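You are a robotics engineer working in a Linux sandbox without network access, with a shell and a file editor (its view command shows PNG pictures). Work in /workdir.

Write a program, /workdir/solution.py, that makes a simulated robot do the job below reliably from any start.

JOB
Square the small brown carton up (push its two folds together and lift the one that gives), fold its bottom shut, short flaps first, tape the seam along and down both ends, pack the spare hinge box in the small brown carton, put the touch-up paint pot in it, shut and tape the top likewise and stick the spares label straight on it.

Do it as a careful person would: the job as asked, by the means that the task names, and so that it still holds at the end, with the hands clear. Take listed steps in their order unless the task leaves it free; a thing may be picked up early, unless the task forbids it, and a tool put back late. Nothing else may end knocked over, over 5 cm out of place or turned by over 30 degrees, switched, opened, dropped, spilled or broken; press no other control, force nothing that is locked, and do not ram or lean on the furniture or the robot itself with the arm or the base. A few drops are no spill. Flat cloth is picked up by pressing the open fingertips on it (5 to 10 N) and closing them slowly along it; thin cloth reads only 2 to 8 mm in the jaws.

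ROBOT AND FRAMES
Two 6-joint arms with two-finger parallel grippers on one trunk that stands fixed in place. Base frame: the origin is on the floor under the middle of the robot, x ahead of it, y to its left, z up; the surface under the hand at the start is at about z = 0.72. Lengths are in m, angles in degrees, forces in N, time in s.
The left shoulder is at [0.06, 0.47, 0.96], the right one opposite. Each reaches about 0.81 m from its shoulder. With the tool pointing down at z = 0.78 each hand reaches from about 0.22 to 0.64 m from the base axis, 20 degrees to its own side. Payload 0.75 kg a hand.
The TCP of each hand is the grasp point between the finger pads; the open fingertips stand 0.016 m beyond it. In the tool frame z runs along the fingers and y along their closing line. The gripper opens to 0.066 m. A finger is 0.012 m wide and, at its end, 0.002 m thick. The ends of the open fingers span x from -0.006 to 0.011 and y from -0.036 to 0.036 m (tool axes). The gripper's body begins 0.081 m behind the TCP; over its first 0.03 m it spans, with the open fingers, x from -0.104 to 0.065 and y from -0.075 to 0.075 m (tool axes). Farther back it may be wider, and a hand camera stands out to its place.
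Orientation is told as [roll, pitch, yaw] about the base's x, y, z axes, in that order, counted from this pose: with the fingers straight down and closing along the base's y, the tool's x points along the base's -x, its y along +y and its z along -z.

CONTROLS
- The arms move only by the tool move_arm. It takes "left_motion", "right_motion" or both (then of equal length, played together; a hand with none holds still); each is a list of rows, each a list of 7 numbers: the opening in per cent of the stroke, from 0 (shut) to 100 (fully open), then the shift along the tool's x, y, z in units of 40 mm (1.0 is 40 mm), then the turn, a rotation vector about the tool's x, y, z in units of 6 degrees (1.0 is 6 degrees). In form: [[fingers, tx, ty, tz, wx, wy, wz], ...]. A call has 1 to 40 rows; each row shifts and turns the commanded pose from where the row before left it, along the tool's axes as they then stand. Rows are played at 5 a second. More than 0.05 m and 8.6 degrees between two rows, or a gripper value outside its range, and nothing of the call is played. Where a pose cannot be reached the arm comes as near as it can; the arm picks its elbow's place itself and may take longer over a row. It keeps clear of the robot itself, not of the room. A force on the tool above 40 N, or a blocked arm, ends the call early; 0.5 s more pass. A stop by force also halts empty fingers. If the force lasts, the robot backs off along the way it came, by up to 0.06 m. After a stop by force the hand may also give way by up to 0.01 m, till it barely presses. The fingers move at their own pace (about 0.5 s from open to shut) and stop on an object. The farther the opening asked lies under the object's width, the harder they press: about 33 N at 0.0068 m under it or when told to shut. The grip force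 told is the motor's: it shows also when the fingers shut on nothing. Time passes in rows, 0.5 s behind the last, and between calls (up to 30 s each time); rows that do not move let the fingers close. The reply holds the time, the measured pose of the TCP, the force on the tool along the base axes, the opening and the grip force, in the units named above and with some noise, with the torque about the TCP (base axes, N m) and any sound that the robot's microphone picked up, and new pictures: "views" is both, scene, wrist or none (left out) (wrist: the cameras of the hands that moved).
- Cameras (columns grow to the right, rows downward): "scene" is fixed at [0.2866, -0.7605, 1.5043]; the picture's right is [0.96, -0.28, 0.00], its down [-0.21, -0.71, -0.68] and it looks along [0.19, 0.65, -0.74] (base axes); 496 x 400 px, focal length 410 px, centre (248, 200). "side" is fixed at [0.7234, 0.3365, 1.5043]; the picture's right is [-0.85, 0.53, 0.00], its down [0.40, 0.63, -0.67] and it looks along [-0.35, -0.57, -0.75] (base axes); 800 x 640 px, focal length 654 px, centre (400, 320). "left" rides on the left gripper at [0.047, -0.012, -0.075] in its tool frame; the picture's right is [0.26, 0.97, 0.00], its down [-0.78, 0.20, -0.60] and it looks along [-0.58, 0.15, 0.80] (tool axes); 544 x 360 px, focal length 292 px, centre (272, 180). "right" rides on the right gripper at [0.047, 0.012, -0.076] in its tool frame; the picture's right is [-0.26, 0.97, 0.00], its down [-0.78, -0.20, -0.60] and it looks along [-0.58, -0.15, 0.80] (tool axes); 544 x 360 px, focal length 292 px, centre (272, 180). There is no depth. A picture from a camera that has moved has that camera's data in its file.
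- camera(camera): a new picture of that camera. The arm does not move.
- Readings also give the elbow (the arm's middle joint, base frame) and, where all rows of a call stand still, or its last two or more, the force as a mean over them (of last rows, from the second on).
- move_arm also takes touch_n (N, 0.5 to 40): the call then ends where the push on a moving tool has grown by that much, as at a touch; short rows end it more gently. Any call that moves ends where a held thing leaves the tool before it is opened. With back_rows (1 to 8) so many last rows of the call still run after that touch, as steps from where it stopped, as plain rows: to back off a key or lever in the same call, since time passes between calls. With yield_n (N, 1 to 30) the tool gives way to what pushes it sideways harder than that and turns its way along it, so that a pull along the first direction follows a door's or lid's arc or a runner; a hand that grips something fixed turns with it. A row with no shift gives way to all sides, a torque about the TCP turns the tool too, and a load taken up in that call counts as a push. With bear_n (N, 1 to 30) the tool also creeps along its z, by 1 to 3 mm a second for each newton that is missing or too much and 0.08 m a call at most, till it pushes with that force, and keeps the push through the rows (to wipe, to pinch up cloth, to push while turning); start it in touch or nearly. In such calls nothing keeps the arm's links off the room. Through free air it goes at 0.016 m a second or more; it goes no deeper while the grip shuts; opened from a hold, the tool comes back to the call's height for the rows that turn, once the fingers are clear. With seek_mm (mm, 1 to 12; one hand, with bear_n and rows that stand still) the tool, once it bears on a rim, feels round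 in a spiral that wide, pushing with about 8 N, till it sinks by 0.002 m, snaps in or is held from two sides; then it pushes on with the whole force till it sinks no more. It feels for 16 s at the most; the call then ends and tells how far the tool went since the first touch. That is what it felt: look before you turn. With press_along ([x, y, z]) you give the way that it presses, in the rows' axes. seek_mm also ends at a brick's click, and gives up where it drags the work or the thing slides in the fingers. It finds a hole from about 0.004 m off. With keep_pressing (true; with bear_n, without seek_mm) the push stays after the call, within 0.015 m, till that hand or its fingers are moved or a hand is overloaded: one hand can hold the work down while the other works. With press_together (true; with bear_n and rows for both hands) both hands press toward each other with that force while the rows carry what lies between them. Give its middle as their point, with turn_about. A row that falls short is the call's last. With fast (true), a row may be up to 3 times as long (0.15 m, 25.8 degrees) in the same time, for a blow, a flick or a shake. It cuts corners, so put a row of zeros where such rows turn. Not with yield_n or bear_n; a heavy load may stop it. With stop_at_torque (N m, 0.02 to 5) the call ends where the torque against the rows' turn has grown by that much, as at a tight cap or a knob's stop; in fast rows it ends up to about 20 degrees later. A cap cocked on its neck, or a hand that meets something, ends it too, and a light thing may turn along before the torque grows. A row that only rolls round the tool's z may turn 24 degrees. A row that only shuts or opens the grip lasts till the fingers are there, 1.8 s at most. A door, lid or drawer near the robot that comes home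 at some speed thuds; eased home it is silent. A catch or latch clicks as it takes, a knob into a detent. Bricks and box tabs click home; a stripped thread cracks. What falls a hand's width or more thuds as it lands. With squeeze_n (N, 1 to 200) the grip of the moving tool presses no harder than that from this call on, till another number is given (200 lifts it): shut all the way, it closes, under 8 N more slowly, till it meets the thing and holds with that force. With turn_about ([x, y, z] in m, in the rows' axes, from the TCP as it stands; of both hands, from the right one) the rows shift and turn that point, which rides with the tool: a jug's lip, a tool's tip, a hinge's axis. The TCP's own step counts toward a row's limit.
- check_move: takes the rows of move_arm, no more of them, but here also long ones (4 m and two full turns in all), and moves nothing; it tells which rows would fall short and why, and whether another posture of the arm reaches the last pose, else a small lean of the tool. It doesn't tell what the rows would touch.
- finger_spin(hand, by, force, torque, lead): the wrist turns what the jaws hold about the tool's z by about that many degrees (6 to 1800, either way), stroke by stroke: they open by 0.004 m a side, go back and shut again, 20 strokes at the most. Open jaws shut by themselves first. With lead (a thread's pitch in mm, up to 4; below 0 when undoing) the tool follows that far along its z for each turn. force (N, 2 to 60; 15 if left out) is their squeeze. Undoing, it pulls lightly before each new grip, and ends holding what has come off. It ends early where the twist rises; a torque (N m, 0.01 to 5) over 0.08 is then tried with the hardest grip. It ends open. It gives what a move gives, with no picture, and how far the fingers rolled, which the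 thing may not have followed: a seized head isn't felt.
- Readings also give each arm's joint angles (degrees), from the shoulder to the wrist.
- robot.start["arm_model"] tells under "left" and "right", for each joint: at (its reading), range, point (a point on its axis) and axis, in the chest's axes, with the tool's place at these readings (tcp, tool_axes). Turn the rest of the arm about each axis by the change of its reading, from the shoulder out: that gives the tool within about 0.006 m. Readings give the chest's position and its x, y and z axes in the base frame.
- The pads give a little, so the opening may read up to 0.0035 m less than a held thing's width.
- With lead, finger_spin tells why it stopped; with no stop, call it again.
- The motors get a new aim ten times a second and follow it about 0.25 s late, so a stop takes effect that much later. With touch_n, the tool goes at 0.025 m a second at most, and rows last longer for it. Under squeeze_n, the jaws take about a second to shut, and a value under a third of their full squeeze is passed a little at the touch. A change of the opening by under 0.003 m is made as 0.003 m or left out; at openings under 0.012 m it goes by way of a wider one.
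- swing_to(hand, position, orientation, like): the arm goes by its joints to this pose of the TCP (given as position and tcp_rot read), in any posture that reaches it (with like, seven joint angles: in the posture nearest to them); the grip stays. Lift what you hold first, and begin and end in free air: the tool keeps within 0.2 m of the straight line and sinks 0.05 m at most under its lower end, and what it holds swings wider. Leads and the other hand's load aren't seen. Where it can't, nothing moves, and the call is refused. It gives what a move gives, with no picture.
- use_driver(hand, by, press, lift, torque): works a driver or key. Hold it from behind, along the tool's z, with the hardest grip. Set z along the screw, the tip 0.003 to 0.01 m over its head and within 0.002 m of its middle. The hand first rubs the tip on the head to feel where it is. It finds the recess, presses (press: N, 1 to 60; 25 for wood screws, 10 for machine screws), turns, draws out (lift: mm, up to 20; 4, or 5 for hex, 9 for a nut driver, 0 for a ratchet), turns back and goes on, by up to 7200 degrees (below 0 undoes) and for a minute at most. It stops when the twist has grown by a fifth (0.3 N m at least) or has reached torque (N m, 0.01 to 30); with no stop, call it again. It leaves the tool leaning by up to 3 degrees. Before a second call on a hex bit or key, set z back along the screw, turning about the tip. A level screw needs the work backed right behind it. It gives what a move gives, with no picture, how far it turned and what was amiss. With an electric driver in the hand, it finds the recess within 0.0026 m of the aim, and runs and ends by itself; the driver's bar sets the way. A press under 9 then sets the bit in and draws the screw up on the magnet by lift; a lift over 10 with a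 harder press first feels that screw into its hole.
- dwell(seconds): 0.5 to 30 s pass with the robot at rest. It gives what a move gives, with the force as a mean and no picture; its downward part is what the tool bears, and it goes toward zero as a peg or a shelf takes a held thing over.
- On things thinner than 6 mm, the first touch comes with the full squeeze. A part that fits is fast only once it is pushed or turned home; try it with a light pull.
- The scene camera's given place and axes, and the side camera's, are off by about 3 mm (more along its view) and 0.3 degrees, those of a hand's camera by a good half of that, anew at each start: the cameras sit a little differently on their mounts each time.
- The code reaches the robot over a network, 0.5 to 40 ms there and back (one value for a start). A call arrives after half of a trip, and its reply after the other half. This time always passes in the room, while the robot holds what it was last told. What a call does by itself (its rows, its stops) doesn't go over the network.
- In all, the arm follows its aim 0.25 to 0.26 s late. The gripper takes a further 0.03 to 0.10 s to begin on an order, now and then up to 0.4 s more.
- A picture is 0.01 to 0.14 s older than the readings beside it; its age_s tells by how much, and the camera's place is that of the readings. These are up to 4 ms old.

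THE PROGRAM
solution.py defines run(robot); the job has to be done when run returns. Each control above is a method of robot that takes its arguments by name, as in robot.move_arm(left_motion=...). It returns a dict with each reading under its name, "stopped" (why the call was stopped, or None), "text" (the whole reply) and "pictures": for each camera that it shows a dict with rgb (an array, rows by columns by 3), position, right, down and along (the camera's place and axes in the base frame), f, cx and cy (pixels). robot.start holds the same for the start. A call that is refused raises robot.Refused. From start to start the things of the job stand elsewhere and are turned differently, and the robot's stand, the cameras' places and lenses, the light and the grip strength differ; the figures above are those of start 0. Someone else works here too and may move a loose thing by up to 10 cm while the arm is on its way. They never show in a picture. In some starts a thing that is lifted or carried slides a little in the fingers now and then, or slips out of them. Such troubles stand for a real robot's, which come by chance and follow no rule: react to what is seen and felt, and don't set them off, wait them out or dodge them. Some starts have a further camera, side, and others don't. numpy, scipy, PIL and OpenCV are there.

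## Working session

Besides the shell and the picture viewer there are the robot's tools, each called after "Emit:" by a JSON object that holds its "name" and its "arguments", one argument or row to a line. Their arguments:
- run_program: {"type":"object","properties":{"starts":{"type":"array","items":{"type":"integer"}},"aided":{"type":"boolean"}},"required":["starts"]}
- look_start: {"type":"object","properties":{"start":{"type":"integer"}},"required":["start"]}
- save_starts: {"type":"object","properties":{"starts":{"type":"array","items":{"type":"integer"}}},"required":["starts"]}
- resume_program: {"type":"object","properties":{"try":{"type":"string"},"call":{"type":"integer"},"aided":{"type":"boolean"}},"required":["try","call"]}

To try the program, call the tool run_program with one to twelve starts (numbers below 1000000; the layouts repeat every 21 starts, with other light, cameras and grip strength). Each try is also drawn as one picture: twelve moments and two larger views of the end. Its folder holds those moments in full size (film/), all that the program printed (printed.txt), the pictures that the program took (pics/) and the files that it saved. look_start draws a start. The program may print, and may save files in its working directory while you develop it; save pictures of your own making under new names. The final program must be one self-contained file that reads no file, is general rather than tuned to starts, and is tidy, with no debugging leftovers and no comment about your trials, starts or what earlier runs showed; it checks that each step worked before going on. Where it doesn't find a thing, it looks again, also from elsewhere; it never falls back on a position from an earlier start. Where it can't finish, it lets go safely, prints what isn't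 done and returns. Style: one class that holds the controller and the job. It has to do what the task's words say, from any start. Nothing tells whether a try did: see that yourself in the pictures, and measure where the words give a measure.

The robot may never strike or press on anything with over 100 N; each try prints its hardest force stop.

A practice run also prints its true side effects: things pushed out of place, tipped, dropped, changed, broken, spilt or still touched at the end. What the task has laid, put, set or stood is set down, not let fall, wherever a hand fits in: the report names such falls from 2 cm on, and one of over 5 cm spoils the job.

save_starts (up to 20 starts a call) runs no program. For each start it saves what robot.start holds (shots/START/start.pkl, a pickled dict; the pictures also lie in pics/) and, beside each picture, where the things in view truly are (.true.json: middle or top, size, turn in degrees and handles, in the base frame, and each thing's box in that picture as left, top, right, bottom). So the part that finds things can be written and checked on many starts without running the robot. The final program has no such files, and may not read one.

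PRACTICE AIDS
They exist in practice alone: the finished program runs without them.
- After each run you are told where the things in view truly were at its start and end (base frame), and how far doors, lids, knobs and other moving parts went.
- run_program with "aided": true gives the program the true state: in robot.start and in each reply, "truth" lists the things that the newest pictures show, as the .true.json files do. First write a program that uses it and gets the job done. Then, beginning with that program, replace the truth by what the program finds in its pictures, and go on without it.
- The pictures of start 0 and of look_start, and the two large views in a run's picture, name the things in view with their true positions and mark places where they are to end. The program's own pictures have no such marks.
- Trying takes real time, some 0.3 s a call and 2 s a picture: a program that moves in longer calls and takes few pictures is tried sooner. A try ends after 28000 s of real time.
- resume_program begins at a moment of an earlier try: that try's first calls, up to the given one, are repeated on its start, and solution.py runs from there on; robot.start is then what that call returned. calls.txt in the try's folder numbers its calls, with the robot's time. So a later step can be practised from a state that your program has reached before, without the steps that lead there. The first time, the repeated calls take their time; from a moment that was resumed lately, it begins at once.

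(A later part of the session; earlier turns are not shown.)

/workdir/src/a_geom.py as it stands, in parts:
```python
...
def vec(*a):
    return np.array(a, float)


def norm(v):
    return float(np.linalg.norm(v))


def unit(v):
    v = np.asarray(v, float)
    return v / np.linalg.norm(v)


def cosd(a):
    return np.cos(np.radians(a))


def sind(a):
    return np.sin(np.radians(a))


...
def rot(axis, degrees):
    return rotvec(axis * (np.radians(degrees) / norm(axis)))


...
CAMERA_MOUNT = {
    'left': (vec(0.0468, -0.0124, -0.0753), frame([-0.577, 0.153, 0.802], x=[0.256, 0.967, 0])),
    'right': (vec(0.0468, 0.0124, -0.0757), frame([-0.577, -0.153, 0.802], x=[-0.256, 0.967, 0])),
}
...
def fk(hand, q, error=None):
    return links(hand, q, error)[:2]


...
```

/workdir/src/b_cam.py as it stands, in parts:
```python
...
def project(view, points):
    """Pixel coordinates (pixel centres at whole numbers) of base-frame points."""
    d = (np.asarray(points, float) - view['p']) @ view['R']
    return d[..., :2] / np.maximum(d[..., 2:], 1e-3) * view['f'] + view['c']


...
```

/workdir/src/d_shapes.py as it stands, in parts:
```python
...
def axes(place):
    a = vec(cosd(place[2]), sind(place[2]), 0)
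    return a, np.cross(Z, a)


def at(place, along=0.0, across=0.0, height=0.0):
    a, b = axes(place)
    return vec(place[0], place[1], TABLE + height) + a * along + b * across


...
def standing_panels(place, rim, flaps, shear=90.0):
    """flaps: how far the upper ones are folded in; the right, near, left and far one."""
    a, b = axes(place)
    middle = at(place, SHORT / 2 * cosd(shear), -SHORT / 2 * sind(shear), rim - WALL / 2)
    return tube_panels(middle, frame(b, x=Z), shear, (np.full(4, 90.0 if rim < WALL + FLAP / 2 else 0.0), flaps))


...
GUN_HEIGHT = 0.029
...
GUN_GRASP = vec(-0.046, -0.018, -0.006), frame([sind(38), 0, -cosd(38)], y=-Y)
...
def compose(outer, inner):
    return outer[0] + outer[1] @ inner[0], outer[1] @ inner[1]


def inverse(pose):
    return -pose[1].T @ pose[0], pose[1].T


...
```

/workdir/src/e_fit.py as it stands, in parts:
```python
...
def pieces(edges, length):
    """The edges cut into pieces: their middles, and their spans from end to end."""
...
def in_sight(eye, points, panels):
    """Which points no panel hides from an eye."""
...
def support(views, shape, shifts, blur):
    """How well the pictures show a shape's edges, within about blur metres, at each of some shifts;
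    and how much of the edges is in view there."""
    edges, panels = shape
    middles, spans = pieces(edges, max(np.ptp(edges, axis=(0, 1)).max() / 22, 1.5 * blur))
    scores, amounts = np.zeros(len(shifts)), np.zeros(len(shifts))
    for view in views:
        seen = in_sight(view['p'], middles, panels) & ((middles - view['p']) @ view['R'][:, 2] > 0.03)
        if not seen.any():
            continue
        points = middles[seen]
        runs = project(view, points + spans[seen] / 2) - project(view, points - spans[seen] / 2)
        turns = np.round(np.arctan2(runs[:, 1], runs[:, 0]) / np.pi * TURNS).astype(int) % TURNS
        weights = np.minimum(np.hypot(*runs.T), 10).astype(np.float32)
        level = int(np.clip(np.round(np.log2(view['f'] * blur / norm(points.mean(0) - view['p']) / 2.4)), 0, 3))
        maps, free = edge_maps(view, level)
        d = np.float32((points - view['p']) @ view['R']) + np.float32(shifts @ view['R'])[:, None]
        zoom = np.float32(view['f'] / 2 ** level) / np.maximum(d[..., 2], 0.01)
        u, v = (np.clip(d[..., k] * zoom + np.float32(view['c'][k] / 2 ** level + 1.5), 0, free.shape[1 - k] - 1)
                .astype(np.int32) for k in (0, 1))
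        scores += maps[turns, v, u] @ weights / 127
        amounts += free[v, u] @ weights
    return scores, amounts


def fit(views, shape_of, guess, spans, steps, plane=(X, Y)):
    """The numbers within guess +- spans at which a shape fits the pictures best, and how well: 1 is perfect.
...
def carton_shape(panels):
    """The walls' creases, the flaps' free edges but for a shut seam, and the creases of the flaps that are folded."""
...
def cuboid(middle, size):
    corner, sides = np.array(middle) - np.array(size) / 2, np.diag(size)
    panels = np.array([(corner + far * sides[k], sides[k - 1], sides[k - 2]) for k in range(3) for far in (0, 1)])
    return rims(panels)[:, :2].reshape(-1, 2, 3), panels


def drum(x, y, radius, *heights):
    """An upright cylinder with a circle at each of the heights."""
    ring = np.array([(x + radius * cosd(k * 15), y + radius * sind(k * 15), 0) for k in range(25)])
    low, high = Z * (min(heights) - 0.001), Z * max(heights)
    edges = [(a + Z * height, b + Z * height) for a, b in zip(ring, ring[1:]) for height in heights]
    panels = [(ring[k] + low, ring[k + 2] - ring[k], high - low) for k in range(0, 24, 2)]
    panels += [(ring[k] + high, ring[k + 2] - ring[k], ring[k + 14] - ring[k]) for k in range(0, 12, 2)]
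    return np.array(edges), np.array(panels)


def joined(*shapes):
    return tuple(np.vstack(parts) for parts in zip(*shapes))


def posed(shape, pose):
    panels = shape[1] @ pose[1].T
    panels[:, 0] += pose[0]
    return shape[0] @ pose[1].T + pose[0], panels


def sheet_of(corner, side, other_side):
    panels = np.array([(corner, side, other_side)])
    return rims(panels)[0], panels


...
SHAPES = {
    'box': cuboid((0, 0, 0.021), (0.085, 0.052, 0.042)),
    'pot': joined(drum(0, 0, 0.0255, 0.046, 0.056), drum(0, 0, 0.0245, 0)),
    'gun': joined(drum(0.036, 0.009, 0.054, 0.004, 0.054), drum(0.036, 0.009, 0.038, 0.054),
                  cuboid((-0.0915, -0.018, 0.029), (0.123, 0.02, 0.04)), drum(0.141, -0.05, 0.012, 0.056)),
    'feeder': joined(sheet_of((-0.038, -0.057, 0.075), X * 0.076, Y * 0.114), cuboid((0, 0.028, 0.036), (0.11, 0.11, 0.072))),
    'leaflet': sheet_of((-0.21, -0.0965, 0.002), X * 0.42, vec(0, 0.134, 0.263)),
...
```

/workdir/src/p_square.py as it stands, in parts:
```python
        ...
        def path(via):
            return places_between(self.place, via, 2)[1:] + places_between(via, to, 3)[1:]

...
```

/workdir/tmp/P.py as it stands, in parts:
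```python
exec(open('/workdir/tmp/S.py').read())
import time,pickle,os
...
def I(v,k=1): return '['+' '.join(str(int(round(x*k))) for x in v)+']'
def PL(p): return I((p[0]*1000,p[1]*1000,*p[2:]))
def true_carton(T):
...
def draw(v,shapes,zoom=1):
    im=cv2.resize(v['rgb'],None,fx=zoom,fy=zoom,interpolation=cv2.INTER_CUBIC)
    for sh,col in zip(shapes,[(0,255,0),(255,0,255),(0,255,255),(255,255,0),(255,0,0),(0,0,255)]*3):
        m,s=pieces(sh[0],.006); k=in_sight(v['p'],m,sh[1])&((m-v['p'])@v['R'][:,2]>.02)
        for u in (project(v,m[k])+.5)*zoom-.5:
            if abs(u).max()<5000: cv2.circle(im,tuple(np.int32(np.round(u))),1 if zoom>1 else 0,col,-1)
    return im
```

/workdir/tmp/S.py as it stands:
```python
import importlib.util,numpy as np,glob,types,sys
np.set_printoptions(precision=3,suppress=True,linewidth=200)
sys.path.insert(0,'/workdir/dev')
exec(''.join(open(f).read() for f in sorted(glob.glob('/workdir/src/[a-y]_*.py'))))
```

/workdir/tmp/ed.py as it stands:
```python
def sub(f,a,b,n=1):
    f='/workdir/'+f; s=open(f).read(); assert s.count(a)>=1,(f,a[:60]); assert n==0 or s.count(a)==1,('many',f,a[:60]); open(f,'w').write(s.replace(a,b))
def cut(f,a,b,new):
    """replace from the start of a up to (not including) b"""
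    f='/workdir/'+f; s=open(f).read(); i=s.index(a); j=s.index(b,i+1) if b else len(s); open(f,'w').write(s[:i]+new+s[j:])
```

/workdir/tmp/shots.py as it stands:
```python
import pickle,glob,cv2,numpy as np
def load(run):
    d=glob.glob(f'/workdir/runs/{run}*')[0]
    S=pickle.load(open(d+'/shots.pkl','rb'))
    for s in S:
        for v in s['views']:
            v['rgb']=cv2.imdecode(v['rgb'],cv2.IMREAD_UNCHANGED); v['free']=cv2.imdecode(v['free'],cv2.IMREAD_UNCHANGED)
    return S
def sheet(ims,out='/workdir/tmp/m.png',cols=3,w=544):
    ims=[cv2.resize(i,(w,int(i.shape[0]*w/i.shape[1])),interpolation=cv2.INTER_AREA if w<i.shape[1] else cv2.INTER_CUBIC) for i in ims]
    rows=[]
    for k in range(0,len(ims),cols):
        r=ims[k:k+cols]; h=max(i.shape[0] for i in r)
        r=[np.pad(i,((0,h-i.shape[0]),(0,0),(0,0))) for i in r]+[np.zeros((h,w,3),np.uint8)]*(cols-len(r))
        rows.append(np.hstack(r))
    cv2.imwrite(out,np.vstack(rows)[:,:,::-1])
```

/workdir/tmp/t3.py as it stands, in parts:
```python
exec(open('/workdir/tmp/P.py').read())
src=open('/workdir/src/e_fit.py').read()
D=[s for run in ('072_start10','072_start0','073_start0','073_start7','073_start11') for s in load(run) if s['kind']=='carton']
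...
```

```bash
cd /workdir && python3 - <<'E'
import sys; sys.path.insert(0,'/workdir/tmp')
from ed import *
f='src/e_fit.py'
cut(f,"    'gun': joined(","    'feeder'","""    'gun': joined(drum(0.036, 0.009, 0.054, 0.006, 0.054), drum(0.036, 0.009, 0.0375, 0.054), drum(0.036, 0.009, 0.014, 0.058),
                  cuboid((-0.0895, -0.018, 0.03), (0.122, 0.02, 0.032)), drum(0.14, -0.051, 0.012, 0.056)),
""")
E
cat > tmp/t10.py <<'E'
exec(open('/workdir/tmp/P.py').read())
ims=[]
for run in ('073_start0','073_start7','073_start11','072_start10'):
  for k,s in enumerate([s for s in load(run) if s['kind']=='gun held']):
    v=s['views'][0]; v['free'][:]=1; v['free'][200:]=0
    tool=compose((v['p'],v['R']),inverse(CAMERA_MOUNT['right'])); 
    e=s['state']['error']['right']; tool=fk('right',v['q'],e[6:])
    def in_hand(x): return compose((vec(x[0],x[3],x[1]),rot(Y,x[2])),inverse(GUN_GRASP))
    sh=lambda x:posed(SHAPES['gun'],compose(compose(tool,in_hand(x)),(-Z*GUN_HEIGHT,np.eye(3))))
    t0=time.time(); x,q=fit([v],sh,(0,0,-6,0),(.02,.02,16,0),(.004,.004,4,.004),plane=(tool[1][:,0],tool[1][:,2]))
    h=in_hand(x); T=s['in_hand']
    print(run,I(inverse(h)[0],1000),'GAM',round(np.degrees(np.arcsin(h[1][2,0])),1),'true',I(inverse(T)[0],1000),round(np.degrees(np.arcsin(T[1][2,0])),1),round(q,2),round(time.time()-t0,1))
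    if k==1: ims.append(draw(v,[sh(x)],2)[:400])
sheet(ims,cols=2,w=800)
E
python3 tmp/t10.py
```

```text
073_start0 [-53 -18 -13] GAM 48.2 true [-54 -18 -10] 47.7 0.21 0.2
073_start0 [-66 -17 3] GAM 25.7 true [-57 -16 -13] 46.9 0.11 0.2
073_start0 [-52 -18 -9] GAM 49.3 true [-54 -17 -7] 49.3 0.2 0.3
073_start0 [-62 -17 4] GAM 25.7 true [-56 -16 -10] 48.8 0.12 0.2
073_start7 [-48 -16 6] GAM 44.0 true [-47 -19 -8] 50.1 0.14 0.2
073_start7 [-57 -17 11] GAM 27.7 true [-46 -15 -3] 51.4 0.12 0.2
073_start7 [-46 -17 -5] GAM 50.7 true [-45 -19 -9] 50.8 0.22 0.2
073_start7 [-57 -16 2] GAM 27.8 true [-45 -16 -4] 52.3 0.14 0.2
073_start11 [-53 -18 -2] GAM 41.2 true [-48 -16 3] 41.6 0.29 0.2
073_start11 [-63 -17 6] GAM 52.7 true [-53 -14 -7] 41.3 0.11 0.2
073_start11 [-55 -18 -8] GAM 45.7 true [-50 -15 -2] 44.8 0.26 0.2
073_start11 [-63 -16 -2] GAM 38.0 true [-54 -15 -13] 44.4 0.14 0.2
072_start10 [-46 -19 -5] GAM 40.8 true [-46 -19 -6] 41.0 0.21 0.2
072_start10 [-50 -17 -2] GAM 44.2 true [-47 -18 -2] 40.7 0.15 0.2
072_start10 [-45 -19 -5] GAM 38.8 true [-44 -20 -7] 39.3 0.2 0.2
072_start10 [-46 -18 -2] GAM 35.0 true [-44 -17 -2] 39.0 0.14 0.2
```

View /workdir/tmp/m.png

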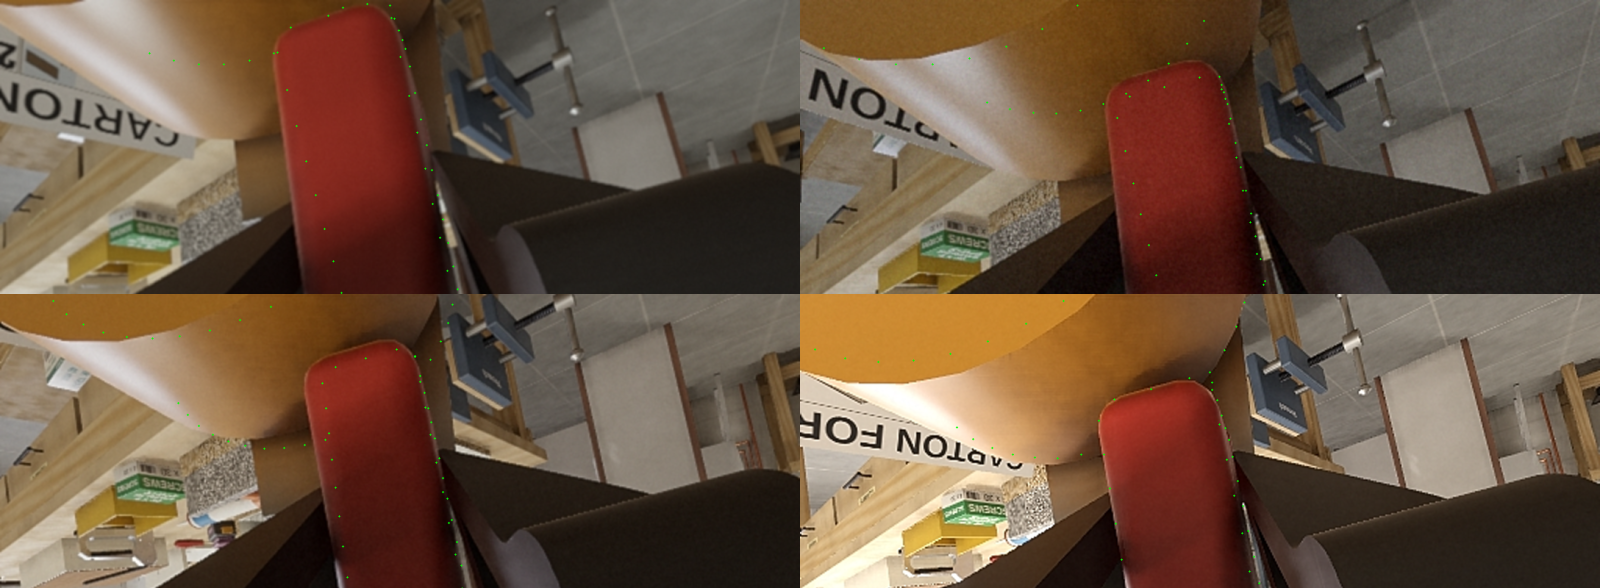

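```bash
cd /workdir && python3 - <<'E'
import sys; sys.path.insert(0,'/workdir/tmp')
from ed import *
f='src/e_fit.py'
cut(f,"    middles, spans = pieces(edges, max(","        seen = in_sight","""    scores, amounts = np.zeros(len(shifts)), np.zeros(len(shifts))
    for view in views:
        pixel = np.percentile(np.linalg.norm(edges - view['p'], axis=2), 20) / view['f']
        middles, spans = pieces(edges, max(8 * pixel, 1.5 * blur))
""")
sub(f,"weights = np.minimum(np.hypot(*runs.T), 10).astype(np.float32)","weights = np.float32(np.minimum(np.hypot(*runs.T), 20))")
sub(f,"np.log2(view['f'] * blur / norm(points.mean(0) - view['p']) / 2.4)","np.log2(blur / pixel / 2.6)")
sub(f,"def drum(x, y, radius, *heights):","def drum(x, y, radius, *heights, n=24):")
cut(f,"    ring = np.array([(x + radius","    return np.array(edges), np.array(panels)","""    ring = np.array([(x + radius * cosd(a), y + radius * sind(a), 0) for a in np.linspace(0, 360, n + 1)])
    low, high = Z * (min(heights) - 0.001), Z * max(heights)
    edges = [(a + Z * height, b + Z * height) for a, b in zip(ring, ring[1:]) for height in heights]
    ring = ring[::n // 12]
    panels = [(a + low, b - a, high - low) for a, b in zip(ring, ring[1:])]
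    panels += [(a + high, b - a, c - a) for a, b, c in zip(ring, ring[1:], ring[7:])]
""")
sub(f,"drum(0.036, 0.009, 0.054, 0.006, 0.054), drum(0.036, 0.009, 0.0375, 0.054), drum(0.036, 0.009, 0.014, 0.058),\n                  cuboid((-0.0895, -0.018, 0.03), (0.122, 0.02, 0.032)), drum(0.14, -0.051, 0.012, 0.056)),",
"drum(0.036, 0.009, 0.054, 0.006, 0.054, n=48), drum(0.036, 0.009, 0.0375, 0.054),\n                  sheet_of((-0.1505, -0.028, 0.046), X * 0.123, Y * 0.02), drum(0.14, -0.051, 0.012, 0.056, n=12)),")
E
sed -i 's/(0,0,-6,0),(.02,.02,16,0),(.004,.004,4,.004)/(0,0,-6,0),(.018,.018,16,0),(.002,.002,2,.002)/' tmp/t10.py; python3 tmp/t10.py
```

```text
073_start0 [-53 -18 -13] GAM 46.3 true [-54 -18 -10] 47.7 0.28 0.4
073_start0 [-56 -16 -11] GAM 51.5 true [-57 -16 -13] 46.9 0.24 0.3
073_start0 [-63 -19 2] GAM 50.1 true [-54 -17 -7] 49.3 0.16 0.4
073_start0 [-56 -17 -9] GAM 53.7 true [-56 -16 -10] 48.8 0.23 0.3
073_start7 [-47 -16 -5] GAM 49.3 true [-47 -19 -8] 50.1 0.35 0.3
073_start7 [-52 -17 -2] GAM 41.8 true [-46 -15 -3] 51.4 0.17 0.3
073_start7 [-49 -18 -2] GAM 52.8 true [-45 -19 -9] 50.8 0.16 0.3
073_start7 [-52 -18 -3] GAM 56.5 true [-45 -16 -4] 52.3 0.14 0.5
073_start11 [-54 -18 -3] GAM 41.2 true [-48 -16 3] 41.6 0.36 0.3
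073_start11 [-58 -17 4] GAM 32.2 true [-53 -14 -7] 41.3 0.2 0.3
073_start11 [-55 -18 -8] GAM 44.0 true [-50 -15 -2] 44.8 0.36 0.3
073_start11 [-65 -19 9] GAM 26.8 true [-54 -15 -13] 44.4 0.17 0.4
072_start10 [-46 -19 -5] GAM 40.3 true [-46 -19 -6] 41.0 0.39 0.3
072_start10 [-47 -17 -2] GAM 40.2 true [-47 -18 -2] 40.7 0.31 0.3
072_start10 [-45 -21 -4] GAM 39.6 true [-44 -20 -7] 39.3 0.27 0.3
072_start10 [-47 -18 -2] GAM 35.3 true [-44 -17 -2] 39.0 0.23 0.3
```

```bash
cd /workdir
cat >> src/e_fit.py <<'E'


def colour_at(view, points, panels):
    """The middling colour of some points in a picture, as logarithms; None unless most of them are in view."""
    pixels = np.round(project(view, points)).astype(int)
    seen = in_sight(view['p'], points, panels) & (pixels >= 0).all(1) & (pixels < view['free'].shape[::-1]).all(1)
    u, v = pixels[seen].T
    colours = view['rgb'][v, u][view['free'][v, u] > 0]
    return np.log(np.median(colours, axis=0) + 4) if len(colours) > 0.6 * len(points) else None


def tape_shows(views, place, rim, along, depth):
    """How much more orange than the card the shut carton is on both sides of its seam,
    at a spot on its top or, with a depth, on an end wall."""
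    panels = standing_panels(place, rim, np.full(4, 90))
    outward = axes(place)[0] * np.sign(along) if depth else Z
    gains = [0.0]
    for view in views:
        if outward @ unit(view['p'] - at(place, along, 0, rim)) > 0.2:
            colours = [colour_at(view, np.array([at(place, along + step * (not depth), across + aside,
                                                    rim + 0.003 - depth - step * bool(depth))
                                                 for step in (-0.004, 0, 0.004) for aside in (-0.002, 0, 0.002)]), panels)
                       for across in (-0.007, 0.007, -0.055, 0.055)]
            orange = [np.nan if colour is None else colour[0] - colour[2] for colour in colours]
            if not np.isnan(orange[:2]).any() and not np.isnan(orange[2:]).all():
                gains.append(min(orange[:2]) - np.nanmin(orange[2:]))
    return max(gains)
E
cat > tmp/t11.py <<'E'
exec(open('/workdir/tmp/P.py').read())
for run in ('072_start10','073_start0','073_start7','073_start11'):
  S=load(run)
  for i,s in enumerate(S):
    st,V=s['state'],s['views']
    if s['kind']=='tape' or (s['kind']=='carton' and not st['lying'] and st['flaps'][2]>80 and i<17):
        t=true_carton(s['T'])
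        x,q=fit(V,lambda x:carton_shape(standing_panels(x[:3],st['rim'],st['flaps'],x[3])),(*st['place'],90),(.132,.132,24,6),(.012,.012,4,6)); e=x-(*t['place'],90)
        f=lambda a,d:tape_shows(V,x[:3],st['rim'],a,d)
        print(run[4:],i,s['kind'],PL(e),round(q,2),'top',I([f(a,0) for a in(-.1,-.05,0,.05,.1)],10),*[I([f(a,d) for d in (.015,.025,.035,.045,.055,.065)],10) for a in(-.1235,.1235)])
E
python3 tmp/t11.py
```

```text
start10 10 carton [-2 2 0 2] 0.23 top [0 4 0 0 0] [3 0 0 1 1 4] [0 0 0 0 0 0]
start10 15 carton [-1 -1 1 3] 0.22 top [7 9 9 8 8] [9 8 9 6 6 2] [0 0 0 0 0 0]
start10 16 tape [-3 0 0 4] 0.24 top [8 9 9 9 10] [10 10 10 9 9 1] [8 8 8 8 8 0]
start10 38 tape [-3 0 0 0] 0.18 top [10 9 9 10 10] [8 8 7 8 6 7] [8 8 8 8 8 8]
start0 9 carton [1 3 0 0] 0.21 top [0 2 0 0 0] [0 0 0 0 0 0] [0 0 0 0 0 0]
start0 14 carton [3 1 0 3] 0.19 top [8 9 9 9 9] [4 3 3 2 2 1] [0 0 0 0 0 0]
start0 15 tape [-2 0 0 -1] 0.12 top [11 11 13 13 13] [10 9 9 10 8 0] [8 8 9 9 8 0]
start0 16 carton [2 1 0 2] 0.23 top [8 9 9 9 9] [0 0 0 0 0 0] [0 0 0 0 0 0]
start0 37 tape [-32 -52 0 -4] 0.14 top [4 4 3 2 2] [4 4 4 4 4 4] [2 1 1 1 2 2]
start7 8 carton [-2 -1 0 2] 0.18 top [3 3 4 4 0] [1 1 2 2 2 1] [0 0 0 0 0 0]
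start7 13 carton [-3 -2 -1 1] 0.2 top [7 9 9 10 8] [8 6 6 7 6 1] [0 0 0 0 0 0]
start7 14 tape [0 -3 0 3] 0.16 top [9 13 10 10 10] [10 10 9 10 9 7] [10 9 9 9 8 0]
start7 15 carton [-2 -1 0 4] 0.23 top [8 9 9 10 7] [2 1 0 0 0 0] [0 0 0 0 0 0]
start7 36 tape [-4 0 0 -2] 0.17 top [10 10 12 12 11] [7 6 6 6 6 7] [9 9 9 9 9 9]
start11 9 carton [3 2 0 2] 0.28 top [5 2 0 0 0] [0 0 0 0 0 0] [0 0 0 1 0 0]
start11 14 carton [3 2 0 1] 0.28 top [9 9 9 10 9] [3 3 2 1 1 0] [9 9 9 9 9 1]
start11 15 tape [4 3 -1 4] 0.23 top [9 9 9 10 10] [11 9 10 9 10 1] [10 10 9 10 9 1]
start11 16 carton [2 3 0 2] 0.25 top [9 9 9 9 9] [0 0 0 0 0 0] [8 8 9 8 8 2]
start11 37 tape [1 4 0 -3] 0.16 top [9 10 9 10 10] [6 6 6 6 5 8] [10 9 9 9 9 8]
```

```bash
cd /workdir && ls && wc -l src/*.py dev/*.py
```

```text
L
b.sh
dev
dry.py
dryall.sh
mk.py
old
pics
runs
shots
solution.py
src
start0
tmp
tools_montage.py
   175 src/a_geom.py
    90 src/b_cam.py
    42 src/c_body.py
   141 src/d_shapes.py
   201 src/e_fit.py
   397 src/m_ctl.py
    73 src/n_find.py
   239 src/p_square.py
   144 src/q_flaps.py
   153 src/r_tape.py
   112 src/s_pack.py
    47 dev/car.py
   113 dev/dev.py
    32 dev/flip.py
     5 dev/fold.py
    48 dev/gun.py
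    43 dev/label.py
    71 dev/lf.py
    22 dev/pack.py
    26 dev/sf.py
    34 dev/sq.py
    45 dev/tape.py
    22 dev/vis0.py
     5 dev/x.py
     2 dev/x2.py
  2282 total
```

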